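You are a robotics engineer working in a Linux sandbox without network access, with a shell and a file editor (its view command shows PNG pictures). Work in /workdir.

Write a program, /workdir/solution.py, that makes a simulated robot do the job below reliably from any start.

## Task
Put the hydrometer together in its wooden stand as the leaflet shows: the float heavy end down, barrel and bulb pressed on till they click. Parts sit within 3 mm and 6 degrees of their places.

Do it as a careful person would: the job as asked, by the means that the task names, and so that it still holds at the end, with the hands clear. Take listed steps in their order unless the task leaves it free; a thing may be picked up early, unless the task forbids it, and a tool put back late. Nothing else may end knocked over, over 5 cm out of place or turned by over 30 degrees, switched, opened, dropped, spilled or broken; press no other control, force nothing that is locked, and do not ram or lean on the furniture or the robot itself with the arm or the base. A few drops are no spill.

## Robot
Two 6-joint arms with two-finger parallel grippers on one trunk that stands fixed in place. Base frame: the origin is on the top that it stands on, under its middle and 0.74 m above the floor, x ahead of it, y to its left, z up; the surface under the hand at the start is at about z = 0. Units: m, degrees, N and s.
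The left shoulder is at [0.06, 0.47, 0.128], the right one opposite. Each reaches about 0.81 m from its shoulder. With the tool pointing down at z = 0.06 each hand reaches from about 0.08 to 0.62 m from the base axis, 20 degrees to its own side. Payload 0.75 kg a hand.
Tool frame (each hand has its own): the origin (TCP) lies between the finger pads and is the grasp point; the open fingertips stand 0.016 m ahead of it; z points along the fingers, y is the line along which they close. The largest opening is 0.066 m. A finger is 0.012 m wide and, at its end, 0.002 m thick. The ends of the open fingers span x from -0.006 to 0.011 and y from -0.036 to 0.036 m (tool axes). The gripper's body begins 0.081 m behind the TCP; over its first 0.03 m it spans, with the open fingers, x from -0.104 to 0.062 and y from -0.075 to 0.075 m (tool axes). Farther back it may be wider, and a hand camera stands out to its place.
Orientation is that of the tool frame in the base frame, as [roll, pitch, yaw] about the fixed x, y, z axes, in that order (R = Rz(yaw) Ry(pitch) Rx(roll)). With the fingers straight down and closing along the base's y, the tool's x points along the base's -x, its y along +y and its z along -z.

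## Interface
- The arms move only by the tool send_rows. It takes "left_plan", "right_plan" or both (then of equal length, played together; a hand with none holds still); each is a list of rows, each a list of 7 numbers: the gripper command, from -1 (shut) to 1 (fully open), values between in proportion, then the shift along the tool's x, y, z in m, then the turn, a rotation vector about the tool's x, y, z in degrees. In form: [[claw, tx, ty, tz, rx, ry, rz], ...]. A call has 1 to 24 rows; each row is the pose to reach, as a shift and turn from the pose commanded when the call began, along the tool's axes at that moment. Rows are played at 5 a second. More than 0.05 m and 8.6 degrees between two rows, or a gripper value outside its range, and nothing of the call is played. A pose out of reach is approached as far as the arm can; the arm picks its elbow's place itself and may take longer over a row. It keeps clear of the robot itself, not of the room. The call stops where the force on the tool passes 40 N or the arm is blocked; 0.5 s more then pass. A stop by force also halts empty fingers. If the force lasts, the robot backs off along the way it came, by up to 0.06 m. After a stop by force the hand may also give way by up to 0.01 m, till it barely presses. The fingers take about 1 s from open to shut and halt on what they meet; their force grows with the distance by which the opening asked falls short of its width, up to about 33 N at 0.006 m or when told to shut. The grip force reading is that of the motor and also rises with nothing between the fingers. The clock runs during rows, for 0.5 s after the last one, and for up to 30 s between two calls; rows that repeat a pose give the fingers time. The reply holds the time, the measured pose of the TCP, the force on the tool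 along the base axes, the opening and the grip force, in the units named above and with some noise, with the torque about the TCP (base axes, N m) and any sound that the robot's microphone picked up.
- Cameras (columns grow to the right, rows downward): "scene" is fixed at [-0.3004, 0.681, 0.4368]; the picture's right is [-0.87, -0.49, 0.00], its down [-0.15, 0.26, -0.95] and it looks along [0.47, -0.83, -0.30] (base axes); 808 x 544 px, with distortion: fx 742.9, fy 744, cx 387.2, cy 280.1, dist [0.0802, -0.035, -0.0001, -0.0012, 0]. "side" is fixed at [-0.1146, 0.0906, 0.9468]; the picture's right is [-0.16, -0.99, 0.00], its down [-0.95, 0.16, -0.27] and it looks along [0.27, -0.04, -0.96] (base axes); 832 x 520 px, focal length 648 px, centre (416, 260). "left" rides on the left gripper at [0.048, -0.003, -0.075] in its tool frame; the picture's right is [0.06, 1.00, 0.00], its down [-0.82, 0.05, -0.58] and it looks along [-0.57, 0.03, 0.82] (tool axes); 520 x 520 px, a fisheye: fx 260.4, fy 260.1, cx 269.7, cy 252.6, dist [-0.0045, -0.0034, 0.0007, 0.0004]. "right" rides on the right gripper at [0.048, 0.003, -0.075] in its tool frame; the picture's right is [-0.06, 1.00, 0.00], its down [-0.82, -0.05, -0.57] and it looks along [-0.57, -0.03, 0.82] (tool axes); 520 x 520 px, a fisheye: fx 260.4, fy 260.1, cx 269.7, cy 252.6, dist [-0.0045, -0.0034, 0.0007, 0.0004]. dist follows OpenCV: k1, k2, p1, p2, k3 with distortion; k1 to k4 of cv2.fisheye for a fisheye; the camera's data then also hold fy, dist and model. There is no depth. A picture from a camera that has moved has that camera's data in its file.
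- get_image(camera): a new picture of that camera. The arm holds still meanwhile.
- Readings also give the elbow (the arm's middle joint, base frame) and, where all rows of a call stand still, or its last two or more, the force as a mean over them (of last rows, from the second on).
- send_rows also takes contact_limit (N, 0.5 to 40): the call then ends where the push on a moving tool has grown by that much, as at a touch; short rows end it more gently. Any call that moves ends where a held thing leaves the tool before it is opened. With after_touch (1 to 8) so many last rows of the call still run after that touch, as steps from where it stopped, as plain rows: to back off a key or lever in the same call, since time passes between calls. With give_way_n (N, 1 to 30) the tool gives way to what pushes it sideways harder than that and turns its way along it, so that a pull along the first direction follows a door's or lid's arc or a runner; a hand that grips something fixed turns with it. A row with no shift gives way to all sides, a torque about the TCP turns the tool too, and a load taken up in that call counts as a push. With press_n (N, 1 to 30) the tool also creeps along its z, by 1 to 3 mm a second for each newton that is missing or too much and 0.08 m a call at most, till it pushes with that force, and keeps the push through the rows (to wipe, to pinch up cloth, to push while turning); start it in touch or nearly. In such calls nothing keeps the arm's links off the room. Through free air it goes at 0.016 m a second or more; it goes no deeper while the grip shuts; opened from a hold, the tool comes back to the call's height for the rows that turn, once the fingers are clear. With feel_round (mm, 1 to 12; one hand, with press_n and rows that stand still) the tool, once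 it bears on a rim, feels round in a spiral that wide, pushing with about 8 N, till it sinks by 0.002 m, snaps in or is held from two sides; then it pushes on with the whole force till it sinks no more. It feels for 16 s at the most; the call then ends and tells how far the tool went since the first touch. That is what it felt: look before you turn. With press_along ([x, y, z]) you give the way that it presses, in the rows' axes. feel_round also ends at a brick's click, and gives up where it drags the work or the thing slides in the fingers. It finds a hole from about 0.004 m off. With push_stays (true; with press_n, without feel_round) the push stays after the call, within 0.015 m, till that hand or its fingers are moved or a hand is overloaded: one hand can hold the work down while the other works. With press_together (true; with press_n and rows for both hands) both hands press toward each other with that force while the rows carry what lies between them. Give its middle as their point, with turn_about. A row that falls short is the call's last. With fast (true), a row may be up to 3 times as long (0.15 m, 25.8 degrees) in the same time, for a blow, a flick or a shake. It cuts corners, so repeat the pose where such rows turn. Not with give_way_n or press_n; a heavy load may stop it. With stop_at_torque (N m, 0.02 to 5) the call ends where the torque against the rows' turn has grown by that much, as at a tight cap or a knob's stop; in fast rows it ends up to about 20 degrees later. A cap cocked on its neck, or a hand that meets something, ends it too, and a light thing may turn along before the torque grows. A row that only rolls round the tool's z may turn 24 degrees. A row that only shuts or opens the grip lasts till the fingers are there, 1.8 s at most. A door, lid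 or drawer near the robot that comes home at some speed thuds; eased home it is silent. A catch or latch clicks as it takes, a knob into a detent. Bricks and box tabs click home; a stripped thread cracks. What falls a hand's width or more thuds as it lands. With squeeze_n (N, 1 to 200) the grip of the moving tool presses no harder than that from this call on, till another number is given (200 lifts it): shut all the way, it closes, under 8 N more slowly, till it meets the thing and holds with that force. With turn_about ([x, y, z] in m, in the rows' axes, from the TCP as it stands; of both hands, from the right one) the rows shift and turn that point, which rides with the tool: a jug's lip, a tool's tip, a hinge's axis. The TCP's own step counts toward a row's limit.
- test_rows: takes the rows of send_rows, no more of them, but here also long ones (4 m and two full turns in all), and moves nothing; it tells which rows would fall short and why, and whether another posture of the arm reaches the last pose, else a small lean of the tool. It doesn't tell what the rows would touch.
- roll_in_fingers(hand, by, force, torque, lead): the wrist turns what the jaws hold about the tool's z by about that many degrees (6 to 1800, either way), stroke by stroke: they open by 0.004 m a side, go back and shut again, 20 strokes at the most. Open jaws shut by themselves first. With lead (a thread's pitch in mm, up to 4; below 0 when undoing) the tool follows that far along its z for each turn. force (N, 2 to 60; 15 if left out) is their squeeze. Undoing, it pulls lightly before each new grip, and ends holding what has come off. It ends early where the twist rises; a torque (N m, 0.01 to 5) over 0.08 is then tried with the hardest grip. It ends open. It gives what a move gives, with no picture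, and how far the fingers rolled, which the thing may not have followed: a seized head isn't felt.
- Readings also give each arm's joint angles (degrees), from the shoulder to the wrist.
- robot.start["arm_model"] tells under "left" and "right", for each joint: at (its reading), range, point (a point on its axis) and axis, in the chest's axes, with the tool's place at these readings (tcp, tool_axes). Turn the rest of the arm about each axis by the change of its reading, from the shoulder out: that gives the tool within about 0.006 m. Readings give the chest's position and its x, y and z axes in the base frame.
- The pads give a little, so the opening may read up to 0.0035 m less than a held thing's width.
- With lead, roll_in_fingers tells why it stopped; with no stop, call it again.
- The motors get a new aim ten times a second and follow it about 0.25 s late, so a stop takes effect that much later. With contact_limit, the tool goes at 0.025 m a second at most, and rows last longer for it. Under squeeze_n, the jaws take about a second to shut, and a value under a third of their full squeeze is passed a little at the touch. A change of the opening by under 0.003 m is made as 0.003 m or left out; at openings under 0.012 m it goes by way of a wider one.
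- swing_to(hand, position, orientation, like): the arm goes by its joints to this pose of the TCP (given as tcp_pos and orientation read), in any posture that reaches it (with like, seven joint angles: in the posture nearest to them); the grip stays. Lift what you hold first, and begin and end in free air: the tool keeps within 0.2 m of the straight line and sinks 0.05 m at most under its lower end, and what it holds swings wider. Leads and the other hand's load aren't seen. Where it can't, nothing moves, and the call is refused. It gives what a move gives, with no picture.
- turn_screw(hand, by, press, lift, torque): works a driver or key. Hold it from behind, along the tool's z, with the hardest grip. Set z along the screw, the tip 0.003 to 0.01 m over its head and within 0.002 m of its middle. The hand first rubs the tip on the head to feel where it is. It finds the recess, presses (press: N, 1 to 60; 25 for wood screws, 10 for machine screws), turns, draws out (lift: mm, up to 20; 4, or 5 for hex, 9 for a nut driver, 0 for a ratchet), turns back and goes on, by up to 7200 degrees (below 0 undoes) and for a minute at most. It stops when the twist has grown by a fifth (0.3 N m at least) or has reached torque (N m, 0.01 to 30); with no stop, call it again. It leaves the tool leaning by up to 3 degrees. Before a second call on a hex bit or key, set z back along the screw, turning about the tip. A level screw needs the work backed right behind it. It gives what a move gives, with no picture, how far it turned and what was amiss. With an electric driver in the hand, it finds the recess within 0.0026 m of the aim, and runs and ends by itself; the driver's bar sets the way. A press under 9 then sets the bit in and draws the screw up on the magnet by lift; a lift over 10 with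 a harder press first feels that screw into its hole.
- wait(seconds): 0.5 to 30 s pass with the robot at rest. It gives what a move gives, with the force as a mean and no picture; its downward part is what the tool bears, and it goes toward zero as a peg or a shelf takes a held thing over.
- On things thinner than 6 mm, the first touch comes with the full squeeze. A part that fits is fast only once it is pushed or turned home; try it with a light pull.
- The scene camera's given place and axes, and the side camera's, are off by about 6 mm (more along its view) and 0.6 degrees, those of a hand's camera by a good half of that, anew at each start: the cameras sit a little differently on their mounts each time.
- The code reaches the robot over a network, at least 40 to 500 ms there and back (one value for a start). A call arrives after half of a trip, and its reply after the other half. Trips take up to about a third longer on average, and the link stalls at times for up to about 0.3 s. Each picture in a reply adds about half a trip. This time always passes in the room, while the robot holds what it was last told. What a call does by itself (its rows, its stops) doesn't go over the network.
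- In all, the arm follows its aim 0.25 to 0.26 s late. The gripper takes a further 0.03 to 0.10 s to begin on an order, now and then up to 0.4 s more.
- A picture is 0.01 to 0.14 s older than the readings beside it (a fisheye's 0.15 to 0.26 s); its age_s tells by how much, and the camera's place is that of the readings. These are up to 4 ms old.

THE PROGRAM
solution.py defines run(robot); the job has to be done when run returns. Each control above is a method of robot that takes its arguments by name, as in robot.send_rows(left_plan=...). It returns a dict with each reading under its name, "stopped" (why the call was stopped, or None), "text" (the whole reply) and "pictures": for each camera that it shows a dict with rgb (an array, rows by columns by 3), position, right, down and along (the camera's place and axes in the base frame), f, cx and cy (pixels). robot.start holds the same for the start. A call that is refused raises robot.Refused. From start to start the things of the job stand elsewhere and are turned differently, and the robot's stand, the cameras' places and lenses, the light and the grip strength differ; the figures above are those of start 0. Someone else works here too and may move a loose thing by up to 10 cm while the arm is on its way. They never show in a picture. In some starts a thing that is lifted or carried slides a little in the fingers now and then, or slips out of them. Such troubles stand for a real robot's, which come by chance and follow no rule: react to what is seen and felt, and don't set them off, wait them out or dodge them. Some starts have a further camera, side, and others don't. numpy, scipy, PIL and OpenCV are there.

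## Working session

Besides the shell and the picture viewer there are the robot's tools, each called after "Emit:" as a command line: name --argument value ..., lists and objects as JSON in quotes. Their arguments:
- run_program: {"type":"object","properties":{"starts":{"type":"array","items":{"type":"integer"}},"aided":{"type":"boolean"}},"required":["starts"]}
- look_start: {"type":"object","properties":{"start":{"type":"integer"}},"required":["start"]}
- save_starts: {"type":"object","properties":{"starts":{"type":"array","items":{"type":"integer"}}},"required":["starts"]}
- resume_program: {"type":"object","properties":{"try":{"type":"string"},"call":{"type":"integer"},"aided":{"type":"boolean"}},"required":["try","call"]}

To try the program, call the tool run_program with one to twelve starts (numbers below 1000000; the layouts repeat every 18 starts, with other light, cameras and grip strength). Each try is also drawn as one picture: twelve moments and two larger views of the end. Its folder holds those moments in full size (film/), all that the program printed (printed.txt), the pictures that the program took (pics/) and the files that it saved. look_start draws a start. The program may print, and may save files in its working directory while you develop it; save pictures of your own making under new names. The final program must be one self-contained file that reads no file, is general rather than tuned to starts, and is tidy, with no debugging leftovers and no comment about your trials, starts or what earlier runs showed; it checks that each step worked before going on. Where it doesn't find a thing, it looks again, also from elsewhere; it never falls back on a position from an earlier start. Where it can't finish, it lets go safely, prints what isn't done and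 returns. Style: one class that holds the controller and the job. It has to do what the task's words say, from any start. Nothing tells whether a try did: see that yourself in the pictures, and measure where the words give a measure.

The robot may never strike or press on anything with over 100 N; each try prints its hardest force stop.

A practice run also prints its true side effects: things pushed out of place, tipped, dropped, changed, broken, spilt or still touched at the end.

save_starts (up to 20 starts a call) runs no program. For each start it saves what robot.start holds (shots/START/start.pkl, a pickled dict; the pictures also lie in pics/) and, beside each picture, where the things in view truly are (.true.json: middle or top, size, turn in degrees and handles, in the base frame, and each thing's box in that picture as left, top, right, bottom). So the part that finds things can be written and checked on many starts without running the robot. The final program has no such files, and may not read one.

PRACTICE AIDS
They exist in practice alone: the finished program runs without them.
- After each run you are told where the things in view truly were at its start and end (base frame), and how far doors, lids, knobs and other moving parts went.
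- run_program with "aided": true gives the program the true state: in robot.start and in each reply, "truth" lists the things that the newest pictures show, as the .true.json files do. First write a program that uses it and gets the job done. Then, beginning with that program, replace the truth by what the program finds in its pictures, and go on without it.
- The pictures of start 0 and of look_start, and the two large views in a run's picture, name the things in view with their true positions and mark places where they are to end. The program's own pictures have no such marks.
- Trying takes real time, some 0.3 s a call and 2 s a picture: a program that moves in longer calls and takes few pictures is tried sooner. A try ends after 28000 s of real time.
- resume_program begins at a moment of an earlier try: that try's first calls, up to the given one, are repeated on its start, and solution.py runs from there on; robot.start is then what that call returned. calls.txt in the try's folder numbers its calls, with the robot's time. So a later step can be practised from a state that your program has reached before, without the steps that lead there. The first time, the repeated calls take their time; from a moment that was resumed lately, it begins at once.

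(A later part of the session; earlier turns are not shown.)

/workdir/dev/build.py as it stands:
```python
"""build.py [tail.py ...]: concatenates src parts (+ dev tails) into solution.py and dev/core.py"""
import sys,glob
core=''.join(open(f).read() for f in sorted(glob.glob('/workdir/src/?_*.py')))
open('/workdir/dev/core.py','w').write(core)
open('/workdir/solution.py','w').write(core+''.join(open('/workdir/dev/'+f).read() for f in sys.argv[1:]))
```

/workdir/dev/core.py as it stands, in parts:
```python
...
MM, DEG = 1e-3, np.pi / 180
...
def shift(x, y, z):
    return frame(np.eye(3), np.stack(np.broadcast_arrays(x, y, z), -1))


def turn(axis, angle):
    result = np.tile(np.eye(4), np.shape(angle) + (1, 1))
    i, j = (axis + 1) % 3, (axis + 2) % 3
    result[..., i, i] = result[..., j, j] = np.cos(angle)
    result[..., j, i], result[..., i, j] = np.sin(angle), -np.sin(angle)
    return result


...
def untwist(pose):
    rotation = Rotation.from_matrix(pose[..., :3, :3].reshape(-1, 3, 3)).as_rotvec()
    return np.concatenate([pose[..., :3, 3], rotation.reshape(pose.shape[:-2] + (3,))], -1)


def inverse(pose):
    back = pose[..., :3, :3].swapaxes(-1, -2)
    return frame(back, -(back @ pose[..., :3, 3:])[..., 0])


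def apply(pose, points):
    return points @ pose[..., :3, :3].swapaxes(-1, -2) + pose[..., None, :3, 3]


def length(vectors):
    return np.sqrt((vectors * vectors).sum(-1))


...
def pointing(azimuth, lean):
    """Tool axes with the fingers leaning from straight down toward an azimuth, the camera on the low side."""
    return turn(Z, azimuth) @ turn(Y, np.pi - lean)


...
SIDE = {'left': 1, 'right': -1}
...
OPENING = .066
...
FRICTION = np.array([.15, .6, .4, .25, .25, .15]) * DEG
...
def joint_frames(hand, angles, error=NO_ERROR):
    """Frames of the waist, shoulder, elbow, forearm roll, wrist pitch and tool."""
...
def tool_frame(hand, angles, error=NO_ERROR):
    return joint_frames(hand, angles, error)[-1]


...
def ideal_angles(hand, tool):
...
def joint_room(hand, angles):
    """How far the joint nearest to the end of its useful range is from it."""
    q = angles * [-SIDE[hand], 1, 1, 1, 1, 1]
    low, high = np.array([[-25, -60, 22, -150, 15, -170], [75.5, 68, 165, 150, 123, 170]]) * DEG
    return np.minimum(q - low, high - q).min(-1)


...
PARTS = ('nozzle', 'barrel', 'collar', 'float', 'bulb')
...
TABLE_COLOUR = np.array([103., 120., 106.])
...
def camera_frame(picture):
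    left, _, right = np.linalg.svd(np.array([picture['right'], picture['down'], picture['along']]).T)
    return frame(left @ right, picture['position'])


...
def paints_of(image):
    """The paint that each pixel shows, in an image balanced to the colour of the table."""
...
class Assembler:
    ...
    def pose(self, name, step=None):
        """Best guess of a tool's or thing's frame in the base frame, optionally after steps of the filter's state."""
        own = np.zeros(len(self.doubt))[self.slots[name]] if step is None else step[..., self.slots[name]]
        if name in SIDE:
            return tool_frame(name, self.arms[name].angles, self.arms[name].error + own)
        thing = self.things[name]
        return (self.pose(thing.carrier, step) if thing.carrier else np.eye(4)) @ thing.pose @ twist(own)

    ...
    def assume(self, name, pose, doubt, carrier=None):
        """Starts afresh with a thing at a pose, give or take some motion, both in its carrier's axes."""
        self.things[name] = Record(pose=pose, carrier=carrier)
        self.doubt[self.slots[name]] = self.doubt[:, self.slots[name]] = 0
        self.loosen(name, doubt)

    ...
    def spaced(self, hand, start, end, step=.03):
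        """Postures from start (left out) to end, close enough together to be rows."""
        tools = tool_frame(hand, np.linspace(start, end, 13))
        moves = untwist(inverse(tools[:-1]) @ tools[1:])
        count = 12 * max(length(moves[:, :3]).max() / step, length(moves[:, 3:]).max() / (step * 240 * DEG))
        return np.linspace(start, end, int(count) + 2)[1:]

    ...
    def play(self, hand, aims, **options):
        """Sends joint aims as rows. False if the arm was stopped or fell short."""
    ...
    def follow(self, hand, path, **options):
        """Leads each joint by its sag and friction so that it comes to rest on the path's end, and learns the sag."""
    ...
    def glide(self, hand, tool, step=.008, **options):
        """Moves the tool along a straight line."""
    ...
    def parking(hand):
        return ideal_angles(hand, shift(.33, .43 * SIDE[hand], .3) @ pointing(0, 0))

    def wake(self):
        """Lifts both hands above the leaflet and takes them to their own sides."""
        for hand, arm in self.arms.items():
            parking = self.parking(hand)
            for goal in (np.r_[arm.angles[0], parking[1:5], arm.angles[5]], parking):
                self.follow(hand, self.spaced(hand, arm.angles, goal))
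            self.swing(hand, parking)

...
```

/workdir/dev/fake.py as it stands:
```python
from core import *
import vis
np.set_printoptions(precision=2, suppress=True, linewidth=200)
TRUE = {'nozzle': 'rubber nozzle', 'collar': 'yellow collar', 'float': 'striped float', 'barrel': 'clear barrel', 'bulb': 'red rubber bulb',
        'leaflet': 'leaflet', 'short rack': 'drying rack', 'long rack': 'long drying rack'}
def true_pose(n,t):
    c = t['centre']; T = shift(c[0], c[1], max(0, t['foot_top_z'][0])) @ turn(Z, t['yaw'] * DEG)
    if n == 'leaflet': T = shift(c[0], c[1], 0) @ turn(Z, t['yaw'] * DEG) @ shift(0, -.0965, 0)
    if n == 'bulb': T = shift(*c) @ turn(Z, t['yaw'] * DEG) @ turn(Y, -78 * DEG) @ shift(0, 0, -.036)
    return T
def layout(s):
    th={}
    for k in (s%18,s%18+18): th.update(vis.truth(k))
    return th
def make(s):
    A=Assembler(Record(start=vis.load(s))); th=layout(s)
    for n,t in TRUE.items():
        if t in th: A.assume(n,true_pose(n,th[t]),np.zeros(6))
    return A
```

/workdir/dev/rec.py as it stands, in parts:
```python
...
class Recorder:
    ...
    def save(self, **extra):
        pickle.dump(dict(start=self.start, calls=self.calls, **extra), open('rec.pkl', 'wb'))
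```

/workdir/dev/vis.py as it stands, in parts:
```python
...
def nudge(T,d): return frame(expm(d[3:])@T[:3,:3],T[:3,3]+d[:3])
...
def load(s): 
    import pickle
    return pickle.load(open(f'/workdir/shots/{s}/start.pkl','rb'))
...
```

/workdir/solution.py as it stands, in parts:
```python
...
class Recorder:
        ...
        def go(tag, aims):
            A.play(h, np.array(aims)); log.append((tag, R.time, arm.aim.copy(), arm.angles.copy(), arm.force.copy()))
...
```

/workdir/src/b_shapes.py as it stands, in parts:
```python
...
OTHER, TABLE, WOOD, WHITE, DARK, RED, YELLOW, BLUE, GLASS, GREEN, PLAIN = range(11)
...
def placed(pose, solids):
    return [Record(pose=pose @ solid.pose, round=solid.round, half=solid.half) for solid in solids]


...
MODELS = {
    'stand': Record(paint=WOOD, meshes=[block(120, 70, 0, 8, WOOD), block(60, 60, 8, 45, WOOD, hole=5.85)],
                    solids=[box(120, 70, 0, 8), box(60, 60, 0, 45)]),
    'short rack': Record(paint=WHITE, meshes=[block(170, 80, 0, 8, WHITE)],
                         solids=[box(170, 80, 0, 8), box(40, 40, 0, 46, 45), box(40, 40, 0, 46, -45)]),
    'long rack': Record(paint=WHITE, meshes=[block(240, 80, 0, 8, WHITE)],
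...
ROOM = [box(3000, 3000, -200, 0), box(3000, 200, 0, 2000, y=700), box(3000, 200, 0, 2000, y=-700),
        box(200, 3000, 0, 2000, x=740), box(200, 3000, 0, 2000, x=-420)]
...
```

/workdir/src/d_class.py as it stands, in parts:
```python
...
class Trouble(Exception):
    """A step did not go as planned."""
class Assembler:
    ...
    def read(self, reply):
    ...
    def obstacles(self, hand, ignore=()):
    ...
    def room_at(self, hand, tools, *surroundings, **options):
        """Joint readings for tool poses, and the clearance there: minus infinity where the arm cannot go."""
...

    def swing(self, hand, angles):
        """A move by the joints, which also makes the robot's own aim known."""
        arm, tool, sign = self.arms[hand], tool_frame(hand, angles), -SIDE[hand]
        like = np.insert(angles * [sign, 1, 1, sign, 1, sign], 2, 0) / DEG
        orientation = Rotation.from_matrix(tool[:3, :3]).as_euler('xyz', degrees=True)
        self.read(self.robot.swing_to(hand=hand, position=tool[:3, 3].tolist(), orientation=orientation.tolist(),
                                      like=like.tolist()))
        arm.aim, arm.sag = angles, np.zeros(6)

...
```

```bash
cd /workdir/dev; cat > an2.py <<'E'
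from fake import *; import pickle; from plot import *
L=pickle.load(open('/workdir/runs/014_start0/log.pkl','rb'))
for l in L:
    if l[0]!='g':
        e=tool_frame('left',l[3])[:3,3]-tool_frame('left',l[2])[:3,3]
        print(l[0],(l[3]-L[0][3])/DEG,(l[2]-l[3])/DEG,e*1000)
E
python an2.py
```

```text
0 [0. 0. 0. 0. 0. 0.] [-0.08 -0.09 -0.3   0.39  0.28 -0.26] [-0.5   0.1  -2.28]
E [ 0.01  0.03  0.01 -0.    0.04  0.  ] [-0.08 -0.12 -0.3   0.39  0.25 -0.26] [-0.53  0.18 -2.55]
E [-0.01  0.04  0.03 -0.    0.02 -0.  ] [-0.07 -0.13 -0.33  0.4   0.27 -0.25] [-0.64  0.15 -2.78]
E [-0.01  0.06  0.08  0.03  0.06  0.04] [-0.07 -0.14 -0.38  0.37  0.23 -0.29] [-0.71  0.47 -3.24]
E [-0.01  0.09  0.07  0.04  0.11  0.03] [-0.06 -0.17 -0.36  0.36  0.19 -0.27] [-0.77  0.45 -3.42]
E [-0.01  0.1   0.08  0.04  0.1   0.03] [-0.05 -0.17 -0.36  0.36  0.2  -0.27] [-0.79  0.42 -3.46]
E [-0.02  0.09  0.11  0.04  0.09  0.03] [-0.04 -0.17 -0.39  0.37  0.21 -0.26] [-0.9   0.48 -3.6 ]
E [-0.01  0.13  0.11  0.04  0.03  0.03] [-0.05 -0.2  -0.39  0.37  0.27 -0.27] [-0.76  0.31 -3.76]
E [-0.    0.15  0.08  0.04  0.13  0.04] [-0.06 -0.22 -0.36  0.38  0.18 -0.27] [-0.8   0.41 -3.82]
E [ 0.03  0.17  0.09 -0.01  0.12  0.17] [-0.08 -0.24 -0.37  0.42  0.19 -0.39] [-0.7   0.44 -3.97]
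E [0.03 0.2  0.08 0.04 0.17 0.14] [-0.08 -0.26 -0.35  0.37  0.14 -0.37] [-0.6   0.54 -4.15]
E [0.03 0.21 0.09 0.04 0.16 0.14] [-0.08 -0.27 -0.36  0.37  0.15 -0.37] [-0.62  0.51 -4.19]
E [0.03 0.22 0.1  0.04 0.15 0.14] [-0.08 -0.27 -0.36  0.38  0.16 -0.36] [-0.64  0.48 -4.24]
E [0.04 0.22 0.13 0.05 0.14 0.15] [-0.08 -0.27 -0.39  0.38  0.18 -0.36] [-0.66  0.54 -4.37]
E [0.04 0.22 0.14 0.05 0.13 0.14] [-0.08 -0.27 -0.39  0.38  0.19 -0.36] [-0.68  0.51 -4.42]
E [0.02 0.25 0.12 0.04 0.32 0.14] [-0.06 -0.29 -0.38  0.4   0.   -0.35] [-1.01  0.9  -4.77]
F [ 0.12  0.17 -0.46 -0.19  0.4   0.38] [-0.16 -0.21  0.21  0.62 -0.08 -0.59] [-0.12 -0.95 -0.36]
F [-0.02  0.47 -0.83  0.22  0.74 -0.17] [-0.02 -0.51  0.57  0.21 -0.42 -0.04] [ 0.27 -1.71 -0.61]
F [ 0.1  -0.26 -0.04 -0.17  0.47  0.2 ] [-0.14  0.22 -0.21  0.6  -0.14 -0.41] [-1.07  1.3  -0.18]
F [-0.01  0.07  0.    0.16  0.33 -0.05] [-0.03 -0.12 -0.26  0.28  0.   -0.16] [-0.83  0.67 -2.68]
F [-0.23 -0.1  -0.01  0.5   0.32 -0.46] [ 0.19  0.05 -0.24 -0.06  0.01  0.25] [-1.54  0.49 -1.28]
F [-0.32  0.09  0.08  0.46  0.13 -0.69] [ 0.29 -0.14 -0.34 -0.03  0.2   0.48] [-2.11 -0.2  -2.99]
F [-0.04 -0.3   0.14  0.02  0.15 -0.06] [ 0.    0.25 -0.39  0.41  0.18 -0.15] [-1.52  0.87 -0.58]
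F [-0.22 -0.39  0.4   0.22  0.16 -0.45] [ 0.19  0.34 -0.65  0.21  0.17  0.24] [-2.74  1.69 -1.7 ]
F [-0.51 -0.11 -0.09  0.48  0.25 -0.86] [ 0.47  0.06 -0.17 -0.05  0.08  0.65] [-3.29 -0.78 -0.55]
F [-0.29 -0.05 -0.11  0.26  0.44 -0.26] [ 0.25  0.   -0.14  0.17 -0.11  0.05] [-2.44  0.01 -1.19]
F [-0.05  0.24 -0.44 -0.07  0.61  0.06] [ 0.02 -0.28  0.18  0.5  -0.28 -0.27] [-1.22 -0.73 -1.35]
F [-0.12  0.04 -0.24  0.14  0.48 -0.19] [ 0.08 -0.08 -0.01  0.3  -0.15 -0.02] [-1.41 -0.12 -0.98]
F [-0.1   0.21 -0.77  0.05  0.94 -0.23] [ 0.06 -0.26  0.51  0.38 -0.62  0.02] [-1.1  -1.02  0.52]
F [-0.13  0.12 -0.28  0.12  0.35 -0.28] [ 0.09 -0.17  0.03  0.32 -0.02  0.07] [-1.32 -0.81 -1.08]
F [-0.01  0.21 -0.14 -0.01  0.13  0.06] [-0.03 -0.25 -0.11  0.44  0.2  -0.27] [-0.75 -0.75 -2.36]
G [ 0.09 -0.07 -0.16  0.01  0.52  0.14] [-0.12  0.02 -0.09  0.43 -0.2  -0.35] [-0.54  0.88 -0.86]
G [-0.32 -0.1  -0.37  0.42  0.76 -0.38] [ 0.28  0.05  0.12  0.01 -0.44  0.17] [-2.22  0.08  0.41]
G [-0.06  0.19 -0.47  0.11  0.56 -0.3 ] [ 0.03 -0.24  0.22  0.32 -0.24  0.09] [-0.79 -0.82 -0.69]
G [-0.58 -0.07 -0.08  0.62  0.26 -0.76] [ 0.54  0.03 -0.18 -0.19  0.07  0.55] [-3.41 -0.81 -0.89]
G [-0.2   0.08 -0.38  0.21  0.47 -0.24] [ 0.16 -0.13  0.12  0.22 -0.15  0.03] [-1.55 -0.84 -0.4 ]
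G [-0.12  0.25 -0.46  0.11  0.51 -0.28] [ 0.09 -0.3   0.2   0.32 -0.19  0.07] [-1.13 -1.11 -1.15]
G [-0.18  0.13 -0.47  0.12  0.63 -0.44] [ 0.15 -0.17  0.21  0.31 -0.31  0.23] [-1.66 -0.83 -0.37]
G [-0.2  -0.03  0.33  0.63 -0.22 -0.54] [ 0.16 -0.02 -0.59 -0.2   0.55  0.33] [-0.96  0.4  -3.19]
G [-0.28 -0.   -0.1   0.1   0.17 -0.58] [ 0.24 -0.04 -0.15  0.33  0.16  0.37] [-2.5  -0.9  -1.11]
G [-0.18  0.17 -0.31  0.2   0.36 -0.29] [ 0.14 -0.21  0.06  0.23 -0.03  0.08] [-1.37 -0.96 -1.27]
G [-0.14  0.11 -0.23  0.25  0.5  -0.29] [ 0.1  -0.16 -0.03  0.18 -0.17  0.08] [-1.28 -0.03 -1.69]
G [-0.04  0.21 -0.58  0.11  0.75 -0.28] [-0.   -0.25  0.33  0.33 -0.43  0.07] [-0.62 -0.62 -0.39]
G [-0.03  0.08  0.07  0.11  0.06 -0.1 ] [-0.01 -0.12 -0.32  0.32  0.27 -0.11] [-0.89  0.05 -2.67]
G [-0.04  0.25 -0.4   0.08  0.52 -0.18] [ 0.   -0.3   0.15  0.36 -0.2  -0.03] [-0.74 -0.69 -1.58]
G [-0.31 -0.23  0.17  0.32  0.31 -0.67] [ 0.27  0.19 -0.43  0.11  0.02  0.46] [-2.81  0.93 -1.55]
H [-0.3  -0.21  0.17  0.32  0.35 -0.66] [ 0.3   0.19 -0.4   0.15  0.    0.48] [-3.04  0.76 -1.29]
H [-0.15 -0.08  0.24  0.32  0.35 -0.36] [ 0.17  0.1  -0.44  0.17  0.04  0.21] [-2.24  1.02 -2.22]
H [-0.06  0.13  0.2   0.29  0.65 -0.18] [ 0.11 -0.09 -0.37  0.23 -0.23  0.06] [-2.07  1.47 -3.57]
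H [-0.06  0.19  0.22  0.29  0.61 -0.18] [ 0.14 -0.12 -0.35  0.26 -0.17  0.09] [-2.27  1.06 -3.57]
H [-0.03  0.24  0.19  0.31  0.65 -0.08] [ 0.14 -0.14 -0.29  0.27 -0.17  0.02] [-2.2   0.82 -3.32]
H [-0.    0.24  0.22  0.32  0.64 -0.07] [ 0.14 -0.11 -0.29  0.29 -0.13  0.04] [-2.23  0.72 -3.03]
H [ 0.01  0.25  0.24  0.3   0.62 -0.05] [ 0.16 -0.09 -0.28  0.34 -0.08  0.05] [-2.41  0.45 -2.74]
H [ 0.01  0.25  0.26  0.31  0.62 -0.05] [ 0.19 -0.05 -0.27  0.37 -0.05  0.08] [-2.62  0.25 -2.36]
H [ 0.04  0.24  0.28  0.83  0.67 -0.22] [ 0.19 -0.02 -0.27 -0.13 -0.07  0.28] [-1.47  0.8  -2.05]
H [ 0.04  0.26  0.3   0.83  0.65 -0.22] [ 0.22 -0.   -0.25 -0.1  -0.02  0.31] [-1.68  0.51 -1.76]
H [ 0.03  0.51  0.32  0.83  1.12 -0.19] [ 0.26 -0.22 -0.25 -0.07 -0.46  0.31] [-2.34  1.41 -4.07]
H [ 0.03  0.5   0.34  0.86  1.12 -0.24] [ 0.3  -0.19 -0.24 -0.07 -0.43  0.39] [-2.56  1.2  -3.69]
H [ 0.1   0.52  0.32  0.81  1.17 -0.05] [ 0.25 -0.17 -0.18  0.01 -0.45  0.23] [-2.42  1.13 -3.26]
H [ 0.1   0.52  0.33  0.81  1.16 -0.05] [ 0.28 -0.15 -0.16  0.04 -0.42  0.26] [-2.63  0.84 -2.88]
H [ 0.11  0.53  0.35  0.85  1.15 -0.06] [ 0.3  -0.13 -0.15  0.03 -0.38  0.3 ] [-2.68  0.67 -2.6 ]
H [ 0.13  0.52  0.37  0.85  1.15 -0.05] [ 0.31 -0.09 -0.15  0.06 -0.34  0.32] [-2.8   0.56 -2.22]
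H [0.31 0.53 0.41 0.83 1.16 0.22] [ 0.17 -0.07 -0.15  0.11 -0.33  0.08] [-1.94  0.9  -2.08]
H [0.31 0.54 0.44 0.83 1.14 0.22] [ 0.19 -0.05 -0.16  0.14 -0.28  0.11] [-2.15  0.7  -1.89]
H [0.31 0.56 0.45 0.83 1.19 0.22] [ 0.23 -0.04 -0.13  0.18 -0.29  0.14] [-2.46  0.52 -1.65]
H [0.3  0.58 0.6  0.81 1.14 0.22] [ 0.26 -0.03 -0.25  0.22 -0.22  0.17] [-2.92  0.63 -2.28]
H [0.31 0.58 0.62 0.81 1.13 0.22] [ 0.29 -0.   -0.25  0.25 -0.17  0.2 ] [-3.13  0.43 -2.  ]
H [0.49 0.58 0.67 0.79 1.15 0.5 ] [ 0.14  0.03 -0.26  0.3  -0.16 -0.05] [-2.27  0.86 -1.87]
H [0.49 0.59 0.7  0.79 1.14 0.5 ] [ 0.16  0.06 -0.26  0.33 -0.12 -0.02] [-2.47  0.65 -1.58]
H [0.52 0.7  0.72 0.82 1.37 0.75] [ 0.16 -0.03 -0.26  0.33 -0.33 -0.24] [-2.67  1.16 -2.53]
H [0.65 0.79 0.74 0.75 1.58 0.9 ] [ 0.06 -0.08 -0.24  0.43 -0.5  -0.36] [-2.4   1.74 -3.06]
H [0.71 0.79 0.72 0.73 1.62 0.98] [ 0.03 -0.06 -0.19  0.48 -0.51 -0.41] [-2.23  1.64 -2.57]
H [0.72 0.78 0.77 0.73 1.57 0.98] [ 0.06 -0.02 -0.21  0.51 -0.43 -0.38] [-2.43  1.42 -2.32]
H [0.72 0.81 0.75 0.7  1.65 1.03] [ 0.08 -0.02 -0.16  0.57 -0.49 -0.4 ] [-2.72  1.26 -2.05]
H [0.75 0.81 0.76 0.69 1.65 1.05] [ 0.09  0.01 -0.15  0.61 -0.45 -0.39] [-2.8   1.06 -1.68]
H [0.9  0.81 0.95 0.69 1.65 1.2 ] [-0.04  0.04 -0.31  0.64 -0.42 -0.51] [-2.3   1.98 -2.52]
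I [0.91 0.77 1.13 0.68 1.48 1.21] [-0.05  0.12 -0.34  0.66 -0.45 -0.53] [-2.37  2.28 -2.16]
I [0.92 0.84 1.26 0.68 1.33 1.2 ] [-0.05  0.11 -0.32  0.67 -0.48 -0.54] [-2.38  2.3  -2.21]
I [0.93 0.83 1.31 0.69 1.15 1.21] [-0.06  0.16 -0.22  0.67 -0.5  -0.56] [-2.19  2.02 -1.24]
I [0.94 0.88 1.46 0.69 1.03 1.21] [-0.07  0.15 -0.23  0.68 -0.56 -0.58] [-2.22  2.26 -1.44]
I [0.94 0.91 1.57 0.7  0.72 1.2 ] [-0.08  0.17 -0.19  0.68 -0.45 -0.59] [-2.    1.82 -0.84]
I [0.93 0.88 1.94 0.72 0.41 1.2 ] [-0.07  0.25 -0.42  0.67 -0.33 -0.6 ] [-2.32  2.45 -1.62]
I [0.91 0.98 1.98 0.72 0.26 1.19] [-0.05  0.2  -0.31  0.68 -0.38 -0.61] [-2.3   2.04 -1.33]
I [1.04 1.05 2.14 0.7  0.12 1.25] [-0.18  0.18 -0.33  0.71 -0.43 -0.68] [-1.61  2.59 -1.71]
I [ 1.01  1.11  2.22  0.7  -0.1   1.22] [-0.15  0.16 -0.26  0.72 -0.39 -0.67] [-1.69  2.1  -1.31]
I [ 1.02  1.12  2.49  0.7  -0.27  1.23] [-0.16  0.2  -0.39  0.73 -0.41 -0.69] [-1.88  2.77 -1.9 ]
I [ 1.04  1.27  2.52  0.7  -0.48  1.29] [-0.17  0.11 -0.28  0.74 -0.39 -0.76] [-1.55  2.21 -1.82]
I [ 1.    1.29  2.64  0.7  -0.5   1.27] [-0.14  0.13 -0.27  0.75 -0.57 -0.76] [-2.    2.57 -1.81]
I [ 0.99  1.29  2.89  0.75 -0.67  1.23] [-0.13  0.18 -0.37  0.71 -0.59 -0.74] [-2.17  3.11 -2.14]
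I [ 1.01  1.31  2.96  0.7  -0.96  1.26] [-0.14  0.22 -0.3   0.77 -0.5  -0.78] [-1.99  2.57 -1.32]
I [ 1.02  1.35  3.09  0.71 -1.11  1.27] [-0.16  0.23 -0.29  0.78 -0.53 -0.8 ] [-1.91  2.68 -1.23]
I [ 1.02  1.42  3.24  0.71 -1.36  1.26] [-0.16  0.22 -0.31  0.79 -0.48 -0.81] [-1.9   2.58 -1.33]
I [ 0.99  1.41  3.52  0.76 -1.6   1.21] [-0.13  0.28 -0.45  0.75 -0.43 -0.78] [-2.25  3.01 -1.71]
I [ 1.02  1.62  3.51  0.76 -1.74  1.22] [-0.16  0.12 -0.3   0.75 -0.48 -0.81] [-1.78  2.52 -1.94]
I [ 0.98  1.59  3.72  0.8  -1.89  1.17] [-0.11  0.2  -0.37  0.73 -0.52 -0.77] [-2.23  2.91 -1.92]
I [ 0.99  1.6   3.97  0.83 -2.08  1.13] [-0.13  0.25 -0.49  0.71 -0.53 -0.75] [-2.28  3.53 -2.34]
I [ 0.97  1.66  4.05  0.89 -2.32  0.96] [-0.11  0.25 -0.43  0.66 -0.47 -0.6 ] [-2.14  3.09 -1.84]
I [ 0.98  1.73  4.11  0.89 -2.45  0.96] [-0.12  0.24 -0.36  0.67 -0.54 -0.62] [-2.05  2.99 -1.54]
I [ 0.96  1.8   4.27  0.89 -2.57  0.95] [-0.1   0.22 -0.38  0.69 -0.61 -0.62] [-2.33  3.21 -1.95]
I [ 0.97  1.86  4.34  0.89 -2.82  0.95] [-0.1   0.22 -0.32  0.7  -0.55 -0.63] [-2.13  2.8  -1.44]
I [ 0.97  1.82  4.67  0.9  -3.16  0.94] [-0.11  0.32 -0.51  0.7  -0.41 -0.64] [-2.31  3.26 -1.72]
I [ 0.98  2.02  4.69  0.9  -3.33  0.94] [-0.12  0.18 -0.4   0.71 -0.43 -0.66] [-2.04  2.81 -2.06]
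I [ 0.98  2.06  4.84  0.9  -3.48  0.94] [-0.12  0.2  -0.41  0.72 -0.47 -0.67] [-2.13  3.   -2.11]
I [ 0.96  2.05  5.07  0.9  -3.68  0.92] [-0.1   0.27 -0.51  0.74 -0.46 -0.67] [-2.5   3.38 -2.2 ]
I [ 0.97  2.11  5.13  0.9  -3.9   0.91] [-0.11  0.27 -0.44  0.75 -0.43 -0.69] [-2.3   2.99 -1.71]
I [ 0.99  2.29  5.23  0.9  -4.12  0.92] [-0.12  0.16 -0.41  0.76 -0.41 -0.71] [-2.11  2.78 -2.25]
```

```bash
cd /workdir; cat > dev/settle.py <<'E'


def run(robot):
    R = Recorder(robot); A = Assembler(R); log = []
    try:
        A.wake(); h = 'left'; arm = A.arms[h]
        for P in (shift(.22, .08, .2) @ pointing(-65 * DEG, 30 * DEG), shift(.2, .06, .16) @ pointing(-100 * DEG, 35 * DEG), shift(.2, .05, .22) @ pointing(-50 * DEG, 70 * DEG)):
          for mode in range(4):
            q0 = ideal_angles(h, shift(0, 0, .045) @ P)
            A.follow(h, A.spaced(h, arm.angles, q0)); A.follow(h, [q0] * np.ones((1, 1)))
            A.glide(h, shift(0, 0, .03) @ P); side = np.sign(arm.angles - q0); out = []
            for z in (28, 26, 24, 24, 24, 21, 18, 15, 12, 9, 6):
                goal = shift(0, 0, z * MM) @ P; now = A.pose(h); q = ideal_angles(h, goal); dq = q - arm.angles
                if mode == 0: A.glide(h, goal)
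                if mode == 1:
                    flip = (np.abs(dq) > .12 * DEG) & (np.sign(dq) != side); side = np.where(flip, -side, side)
                    A.play(h, np.array([arm.aim + .85 * dq + flip * side * FRICTION * 1.4] * 2))
                if mode in (2, 3):
                    d = (goal[:3, 3] - now[:3, 3]) * ((1, 1, 1) if mode == 2 else (.65, .65, 1))
                    A.play(h, np.array([ideal_angles(h, shift(*d) @ tool_frame(h, arm.aim))] * 2))
                out.append(np.r_[(A.pose(h)[:3, 3] - goal[:3, 3]) / MM, length(untwist(inverse(goal) @ A.pose(h))[3:]) / DEG])
            out = np.array(out); print(mode, 'lat', length(out[:, :2]), 'z', np.abs(out[:, 2]).mean().round(2), 'rot', out[:, 3].mean().round(2))
    except Exception: traceback.print_exc()
    R.save()
E
python dev/build.py rec.py settle.py
```

```text
(no output)
```

Emit:
run_program --starts '[0]' --aided true

```text
start 0: the program ran to its end; ended at 152 s after 119 calls; force stops 0; side effects: none; picture: runs/015_start0/film.png
truly, at the start (base frame, m): rubber nozzle middle [0.102, 0.014, 0.03], turned 128.0 degrees; yellow collar middle [0.048, -0.17, 0.007], turned 114.0 degrees; striped float middle [0.16, -0.135, 0.056], turned -90.0 degrees; clear barrel middle [0.229, 0.239, 0.076], turned -126.0 degrees; red rubber bulb middle [0.261, -0.094, 0.023], turned 74.0 degrees; leaflet middle [0.456, -0.037, 0.133], turned -103.0 degrees; drying rack middle [0.203, 0.203, 0.025], turned -126.0 degrees; long drying rack middle [0.16, -0.22, 0.02], turned -90.0 degrees
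truly, at the end (base frame, m): rubber nozzle middle [0.102, 0.014, 0.03], turned 128.0 degrees; yellow collar middle [0.048, -0.17, 0.007], turned 114.0 degrees; striped float middle [0.16, -0.135, 0.056], turned -90.0 degrees; clear barrel middle [0.229, 0.239, 0.076], turned -126.0 degrees; red rubber bulb middle [0.261, -0.094, 0.023], turned 74.0 degrees; drying rack middle [0.203, 0.203, 0.025], turned -126.0 degrees; leaflet middle [0.456, -0.037, 0.133], turned -103.0 degrees; long drying rack middle [0.16, -0.22, 0.02], turned -90.0 degrees
0 lat [1.34 0.82 0.11 1.14 1.01 0.76 1.98 0.93 0.21 3.25 1.12] z 0.44 rot 0.28
1 lat [0.29 1.18 0.59 1.29 0.67 1.25 0.32 1.2  0.48 0.56 0.37] z 0.86 rot 0.29
2 lat [0.88 0.62 0.78 0.78 0.51 0.66 0.52 0.9  0.17 0.72 0.35] z 0.33 rot 0.3
3 lat [1.64 1.32 0.54 0.92 1.33 1.27 0.93 1.71 0.28 0.36 0.17] z 1.2 rot 0.44
0 lat [0.04 0.25 0.53 0.3  0.71 1.13 1.03 0.5  0.58 0.73 0.37] z 0.73 rot 0.27
1 lat [0.77 1.17 0.68 0.51 0.33 0.6  1.31 0.44 1.61 0.52 0.3 ] z 1.03 rot 0.36
2 lat [0.81 0.8  0.2  0.15 0.15 0.76 0.75 0.26 0.51 0.5  0.86] z 0.5 rot 0.22
3 lat [1.15 1.17 1.92 1.23 1.34 0.89 0.82 1.8  0.71 0.33 0.43] z 1.1 rot 0.37
  !! call 119 t 151.4 None [('left hand out of reach, approached as far as the arm can', "row 9 (row 9: the arm would meet the robot's body; short by 0.014 m and 6.0 degrees)")]
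Traceback (most recent call last):
  File "solution.py", line 891, in run
    A.follow(h, A.spaced(h, arm.angles, q0)); A.follow(h, [q0] * np.ones((1, 1)))
    ~~~~~~~~^^^^^^^^^^^^^^^^^^^^^^^^^^^^^^^^
  File "solution.py", line 785, in follow
    raise Trouble('the %s arm was held up' % hand)
<run_path>.Trouble: the left arm was held up
```

```bash
cd /workdir; cat runs/015_start0/printed.txt
```

```text
0 lat [1.34 0.82 0.11 1.14 1.01 0.76 1.98 0.93 0.21 3.25 1.12] z 0.44 rot 0.28
1 lat [0.29 1.18 0.59 1.29 0.67 1.25 0.32 1.2  0.48 0.56 0.37] z 0.86 rot 0.29
2 lat [0.88 0.62 0.78 0.78 0.51 0.66 0.52 0.9  0.17 0.72 0.35] z 0.33 rot 0.3
3 lat [1.64 1.32 0.54 0.92 1.33 1.27 0.93 1.71 0.28 0.36 0.17] z 1.2 rot 0.44
0 lat [0.04 0.25 0.53 0.3  0.71 1.13 1.03 0.5  0.58 0.73 0.37] z 0.73 rot 0.27
1 lat [0.77 1.17 0.68 0.51 0.33 0.6  1.31 0.44 1.61 0.52 0.3 ] z 1.03 rot 0.36
2 lat [0.81 0.8  0.2  0.15 0.15 0.76 0.75 0.26 0.51 0.5  0.86] z 0.5 rot 0.22
3 lat [1.15 1.17 1.92 1.23 1.34 0.89 0.82 1.8  0.71 0.33 0.43] z 1.1 rot 0.37
  !! call 119 t 151.4 None [('left hand out of reach, approached as far as the arm can', "row 9 (row 9: the arm would meet the robot's body; short by 0.014 m and 6.0 degrees)")]
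Traceback (most recent call last):
  File "solution.py", line 891, in run
    A.follow(h, A.spaced(h, arm.angles, q0)); A.follow(h, [q0] * np.ones((1, 1)))
    ~~~~~~~~^^^^^^^^^^^^^^^^^^^^^^^^^^^^^^^^
  File "solution.py", line 785, in follow
    raise Trouble('the %s arm was held up' % hand)
<run_path>.Trouble: the left arm was held up
```

```bash
cd /workdir
python - <<'E'
s=open('src/b_shapes.py').read()
s+='''

# ---------------------------------------------------------------- how each part is taken and where it goes

def step(host, entry, seat, grips, depth, lift, lean, snaps=False):
    """Heights on the host at which the part's foot enters and sits, and grips as (height on the part, width)."""
    return Record(host=host, entry=entry * MM, seat=seat * MM, grips=np.array(grips) * MM, lift=lift * MM,
                  pad=shift(2.5 * MM, 0, depth * MM), lean=lean * DEG, snaps=snaps)


STEPS = {
    'nozzle': step('stand', 45, 10, [(43, 32)], 10, 30, 25),
    'barrel': step('nozzle', 59, 47, [(95, 27), (75, 27)], 5, 55, 30, snaps=True),
    'collar': step('barrel', 135, 0, [(9, 40), (11, 40)], 11, 30, 30),
    'float': step('barrel', 135, 12, [(87, 6)], 10, 45, 25),
    'bulb': step('barrel', 135, 120, [(45, 50)], 8, 35, 50, snaps=True),
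}
'''
open('src/b_shapes.py','w').write(s)
s=open('src/d_class.py').read()
s=s.replace('''    def swing(self, hand, angles):''','''    def nudge(self, hand, move):
        """A short shift of the aim, which is the steadiest way to place the tool."""
        shares = np.r_[np.linspace(0, 1, int(length(move) / (4 * MM)) + 2)[1:], 1]
        aims = ideal_angles(hand, shift(*np.outer(move, shares)) @ tool_frame(hand, self.arms[hand].aim))
        if not self.play(hand, aims):
            raise Trouble('the %s arm was held up' % hand)

    def swing(self, hand, angles):''')
open('src/d_class.py','w').write(s)
E
cat > src/e_job.py <<'E'

    # ------------------------------------------------------------ choosing a grip

    def seated(self, name, height):
        """The frame on the axis of a part's host at some height."""
        return self.pose(STEPS[name].host) @ shift(0, 0, height)

    def fixed_solids(self, hand, name):
        """What the arm must keep clear of while it works on a part, and the same without that part's supports."""
        return self.obstacles(hand, (name,))

    def place_options(self, hand, name, grips, opening):
        """For each grip (tool in part axes), the best turn about the host's axis, and what that place costs."""
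        task, solids = STEPS[name], self.obstacles(hand, (name,))
        turns = turn(Z, np.arange(0, 360, 10) * DEG)
        lowest = {'collar': 90 * MM, 'float': 60 * MM}.get(name, task.seat + 4 * MM)
        gaps, rooms = np.inf, np.inf
        for height in (task.entry + 25 * MM, lowest):
            tools = self.seated(name, height) @ turns @ grips[:, None]
            angles, gap = self.room_at(hand, tools, opening, solids, finger_solids=ROOM)
            gaps, rooms = np.minimum(gaps, gap), np.minimum(rooms, joint_room(hand, angles))
        costs = np.where(gaps > 2 * MM, 0, np.inf) + self.tightness(gaps, rooms)
        forearm = joint_frames(hand, angles)[3]
        levers = np.cross(tools[..., :3, 3] - forearm[..., :3, 3], (0, 0, 1))
        costs += np.abs((levers * forearm[..., :3, Z]).sum(-1)) * (12 if task.snaps else 3)
        return turns[costs.argmin(1)], costs.min(1)

    @staticmethod
    def tightness(gaps, rooms):
        return 3 * np.exp(-np.maximum(gaps, 0) / (5 * MM)) + 3 * np.exp(-np.maximum(rooms, 0) / (2 * DEG))

    def choose_grip(self, name):
        """The hand and grip that best suit both where the part lies and where it has to go."""
        task, pose = STEPS[name], self.pose(name)
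        first = 30 * DEG if name == 'collar' else np.arctan2(pose[Z, Y], pose[Z, X])
        spins = turn(Z, first + np.arange(0, 360, 60 if name == 'collar' else 10) * DEG)
        leans = np.arange(0, 105, 5) * DEG
        choices = []
        for hand in SIDE:
            solids = self.obstacles(hand, (name,))
            for rank, (height, width) in enumerate(task.grips):
                opening = min(width + 20 * MM, OPENING)
                grips = shift(0, 0, height) @ pointing(0, leans) @ inverse(task.pad)
                costs = (self.place_options(hand, name, grips, opening)[1] + 2 * np.abs(leans - task.lean) + .3 * rank)
                grips, costs = spins @ grips[np.isfinite(costs), None], costs[np.isfinite(costs), None]
                tools = pose @ grips
                angles, gaps = self.room_at(hand, tools, opening, solids + placed(pose, MODELS[name].solids),
                                            finger_solids=solids)
                rooms = joint_room(hand, angles)
                for other in (tools @ shift(0, 0, -.05), shift(0, 0, task.lift) @ tools):
                    angles, gap = self.room_at(hand, other, opening, solids)
                    gaps, rooms = np.minimum(gaps, gap), np.minimum(rooms, joint_room(hand, angles))
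                costs = costs + np.where(gaps > 0, 0, np.inf) + self.tightness(gaps, rooms) + 5 * tools[..., Z, Y] ** 2
                if costs.size:
                    best = np.unravel_index(costs.argmin(), costs.shape)
                    choices.append(Record(cost=costs[best], hand=hand, grip=grips[best], width=width, opening=opening,
                                          gap=gaps[best], room=rooms[best]))
        choice = min(choices, key=lambda choice: choice.cost, default=Record(cost=np.inf))
        if choice.cost == np.inf:
            raise Trouble('the %s cannot be gripped where it is' % name)
        return choice
E
cat > dev/stands.py <<'E'
from fake import *
# rough stand positions from the side pictures
import json
def stand_of(s):
    out=[]
    for k in (s,s+18):
        st=vis.load(k); p=st['pictures']['side']; im=cv2.GaussianBlur(p['rgb'].astype(np.float32),(0,0),1)+1
        th=layout(s); C=camera_frame(p)
        xs,ys=np.meshgrid(np.arange(0,.32,.002),np.arange(-.25,.25,.002)); P=np.stack([xs,ys,np.full_like(xs,.02)],-1)
        c=apply(inverse(C),P); u=c[...,:2]/c[...,2:]*p['f']+(p['cx'],p['cy'])
        col=cv2.remap(im,u[...,0].astype(np.float32),u[...,1].astype(np.float32),1)
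        t=np.median(col.reshape(-1,3),0); col=col/t*TABLE_COLOUR
        m=(paints_of(col.astype(np.float32))==WOOD).astype(np.uint8); m=cv2.morphologyEx(m,cv2.MORPH_CLOSE,np.ones((5,5)))
        n,l,stt,cen=cv2.connectedComponentsWithStats(m); i=1+np.argmax(stt[1:,4]); pts=np.c_[xs[l==i],ys[l==i]]
        r=cv2.minAreaRect((pts*1000).astype(np.float32)); out.append((r[0],r[1],r[2],stt[i,4]))
    return out
if __name__=='__main__':
    for s in range(18):
        print(s,[ (np.round(o[0]).tolist(),np.round(o[1]).tolist(),round(o[2])) for o in stand_of(s)])
E
python dev/build.py; cd dev; python stands.py
```

```text
0 [([169.0, 28.0], [116.0, 74.0], 90), ([186.0, 25.0], [114.0, 72.0], 90)]
1 [([181.0, 27.0], [66.0, 114.0], 0), ([174.0, 18.0], [116.0, 76.0], 90)]
2 [([119.0, -28.0], [116.0, 70.0], 90), ([127.0, -13.0], [118.0, 74.0], 90)]
3 [([111.0, -28.0], [116.0, 74.0], 90), ([118.0, -17.0], [114.0, 68.0], 90)]
4 [([177.0, 15.0], [114.0, 70.0], 90), ([183.0, 14.0], [116.0, 70.0], 90)]
5 [([182.0, 15.0], [114.0, 68.0], 90), ([178.0, 22.0], [60.0, 120.0], 7)]
6 [([127.0, -27.0], [114.0, 74.0], 90), ([121.0, -32.0], [116.0, 70.0], 90)]
7 [([122.0, -16.0], [72.0, 116.0], 0), ([120.0, -24.0], [80.0, 116.0], 0)]
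8 [([115.0, -23.0], [114.0, 70.0], 90), ([119.0, -22.0], [116.0, 66.0], 90)]
9 [([190.0, 14.0], [116.0, 72.0], 90), ([186.0, 30.0], [72.0, 116.0], 0)]
10 [([184.0, 20.0], [116.0, 72.0], 90), ([180.0, 29.0], [114.0, 72.0], 90)]
11 [([180.0, 22.0], [116.0, 72.0], 90), ([177.0, 21.0], [114.0, 74.0], 90)]
12 [([176.0, 27.0], [118.0, 76.0], 90), ([189.0, 20.0], [116.0, 74.0], 90)]
13 [([182.0, 31.0], [114.0, 76.0], 90), ([179.0, 20.0], [116.0, 78.0], 90)]
14 [([175.0, 11.0], [114.0, 74.0], 90), ([186.0, 13.0], [114.0, 76.0], 90)]
15 [([171.0, 15.0], [66.0, 114.0], 0), ([172.0, 16.0], [116.0, 68.0], 90)]
16 [([173.0, -84.0], [116.0, 74.0], 90), ([182.0, -75.0], [72.0, 114.0], 0)]
17 [([198.0, 9.0], [118.0, 77.0], 86), ([178.0, 5.0], [114.0, 68.0], 90)]
```

```bash
cd /workdir/dev; cat >> fake.py <<'E'
STAND={2:(.12,-.02),3:(.12,-.02),7:(.12,-.02),8:(.12,-.02),6:(.13,-.03),16:(.18,-.08),17:(.19,.007)}
def stand_pose(s): return shift(*STAND.get(s%18,(.18,.02)),0)@turn(Z,-90*DEG)
E
cat > plan1.py <<'E'
from fake import *; import time,sys
for s in map(int,sys.argv[1:]) if sys.argv[1:] else range(18):
    A=make(s); A.assume('stand',stand_pose(s),np.zeros(6))
    for h in SIDE: A.arms[h].angles=A.parking(h)
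    out=[]
    for n in PARTS:
        if n not in A.things: out.append('%s missing'%n); A.assume(n,shift(0,0,STEPS[n].seat),np.zeros(6),STEPS[n].host); continue
        t=time.process_time()
        try:
            c=A.choose_grip(n); T=A.pose(n)@c.grip
            out.append('%s %s c%.1f tilt%3.0f az%4.0f g%2.0f r%2.0f'%(n[:3],c.hand[0],c.cost,np.degrees(np.arccos(-c.grip[2,2])),np.degrees(np.arctan2(T[1,2],T[0,2])),c.gap*1000,c.room/DEG))
        except Trouble as e: out.append('%s FAIL %s'%(n,A.pose(n)[:3,3]))
        A.assume(n,shift(0,0,STEPS[n].seat),np.zeros(6),STEPS[n].host)
    print(s,' | '.join(out),'%.1fs'%(time.process_time()-t))
E
python plan1.py
```

```text
0 noz l c0.8 tilt 35 az-162 g17 r 6 | bar l c0.7 tilt 30 az-146 g36 r39 | collar FAIL [ 0.05 -0.17  0.  ] | flo r c0.3 tilt 25 az 150 g44 r16 | bul r c1.2 tilt 55 az  74 g14 r12 0.3s
1 noz l c0.2 tilt 25 az-149 g33 r14 | bar l c0.7 tilt 30 az-168 g36 r30 | collar FAIL [ 0.15 -0.04  0.  ] | flo r c0.3 tilt 25 az 150 g44 r16 | bul r c2.3 tilt 50 az 179 g 8 r 3 0.3s
2 noz r c0.6 tilt 30 az 147 g33 r15 | bar r c1.8 tilt 40 az-159 g31 r 6 | collar FAIL [0.12 0.04 0.01] | flo l c0.8 tilt 30 az-148 g44 r15 | bul l c2.1 tilt 60 az  13 g14 r 6 0.2s
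3 noz r c0.6 tilt 30 az 133 g33 r30 | bar r c1.3 tilt 30 az 141 g36 r34 | col l c3.6 tilt 30 az-105 g 1 r12 | flo l c0.8 tilt 30 az-140 g44 r21 | bulb FAIL [0.08 0.14 0.02] 0.1s
4 noz r c1.0 tilt 30 az 130 g12 r 4 | bar l c0.7 tilt 30 az-177 g36 r22 | col r c2.7 tilt 30 az 167 g 2 r16 | flo r c0.3 tilt 25 az 144 g44 r26 | bul r c1.8 tilt 45 az 155 g13 r 4 0.3s
5 noz l c0.4 tilt 25 az-165 g32 r 6 | bar l c1.2 tilt 40 az 150 g21 r 6 | col r c3.0 tilt 35 az 125 g 2 r 8 | flo r c0.3 tilt 25 az 138 g44 r26 | bul r c1.7 tilt 60 az 136 g 9 r32 0.2s
6 noz r c0.4 tilt 25 az 149 g33 r10 | bar l c1.5 tilt 30 az 150 g31 r 9 | col r c4.0 tilt 45 az 135 g 1 r 4 | flo r c0.4 tilt 25 az 165 g44 r27 | bul r c3.8 tilt 60 az 154 g 3 r11 0.1s
7 noz r c0.6 tilt 30 az 145 g33 r11 | bar r c1.5 tilt 35 az-152 g26 r10 | col r c2.9 tilt 30 az-173 g 2 r13 | flo l c1.1 tilt 40 az-160 g38 r 6 | bul l c1.9 tilt 55 az  58 g14 r 7 0.1s
8 noz r c0.6 tilt 30 az 153 g33 r15 | bar r c1.9 tilt 45 az-170 g22 r 7 | col l c3.0 tilt 30 az-125 g 2 r38 | flo l c0.8 tilt 30 az-150 g44 r16 | bulb FAIL [0.05 0.22 0.02] 0.1s
9 noz l c1.0 tilt 35 az-166 g18 r 4 | bar l c0.7 tilt 30 az-175 g36 r26 | col r c2.7 tilt 30 az 135 g 2 r27 | flo r c0.3 tilt 25 az 152 g42 r10 | bul r c1.0 tilt 50 az-174 g14 r40 0.2s
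10 noz l c1.2 tilt 45 az-175 g11 r15 | bar l c0.7 tilt 30 az-178 g36 r12 | col r c2.9 tilt 25 az 114 g 2 r26 | flo r c0.3 tilt 25 az 150 g44 r16 | bulb FAIL [ 0.07 -0.14  0.02] 0.1s
11 noz l c0.5 tilt 30 az-158 g24 r 7 | bar l c0.9 tilt 35 az 168 g21 r19 | col r c2.7 tilt 30 az 166 g 2 r30 | flo r c0.3 tilt 25 az 150 g44 r16 | bulb FAIL [ 0.05 -0.22  0.02] 0.1s
12 noz l c0.7 tilt 35 az 154 g22 r 7 | bar l c0.7 tilt 30 az-126 g36 r40 | collar FAIL [ 0.19 -0.04  0.  ] | flo r c0.3 tilt 25 az 149 g44 r15 | bul r c1.4 tilt 55 az   3 g14 r 5 0.2s
13 noz l c0.2 tilt 25 az-141 g33 r26 | bar l c0.9 tilt 35 az 152 g21 r 8 | collar FAIL [ 0.26 -0.21  0.  ] | flo r c0.3 tilt 25 az 140 g44 r26 | bul r c2.0 tilt 60 az-152 g 8 r 6 0.2s
14 noz l c0.6 tilt 30 az-167 g26 r 5 | bar l c0.7 tilt 30 az-165 g36 r27 | col r c2.7 tilt 30 az-166 g 2 r 9 | flo r c0.3 tilt 25 az 137 g44 r33 | bul r c1.6 tilt 50 az 176 g 8 r 8 0.2s
15 noz r c1.7 tilt 40 az 167 g 7 r 5 | bar l c0.7 tilt 30 az 179 g36 r18 | col r c2.8 tilt 25 az 102 g 2 r21 | flo r c0.3 tilt 25 az 150 g44 r16 | bul r c3.5 tilt 45 az 150 g 3 r 5 0.1s
16 noz l c0.9 tilt 40 az-128 g24 r14 | bar r c0.9 tilt 40 az 119 g36 r 7 | collar FAIL [ 0.28 -0.36  0.  ] | flo r c0.2 tilt 25 az 124 g44 r45 | bul r c7.9 tilt 95 az 172 g 2 r 0 0.1s
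17 noz l c0.2 tilt 25 az-141 g33 r26 | bar l c1.2 tilt 45 az 162 g26 r10 | col r c5.5 tilt 50 az-170 g 0 r 2 | flo r c0.2 tilt 25 az 143 g44 r22 | bulb FAIL [0.08 0.03 0.02] 0.2s
```

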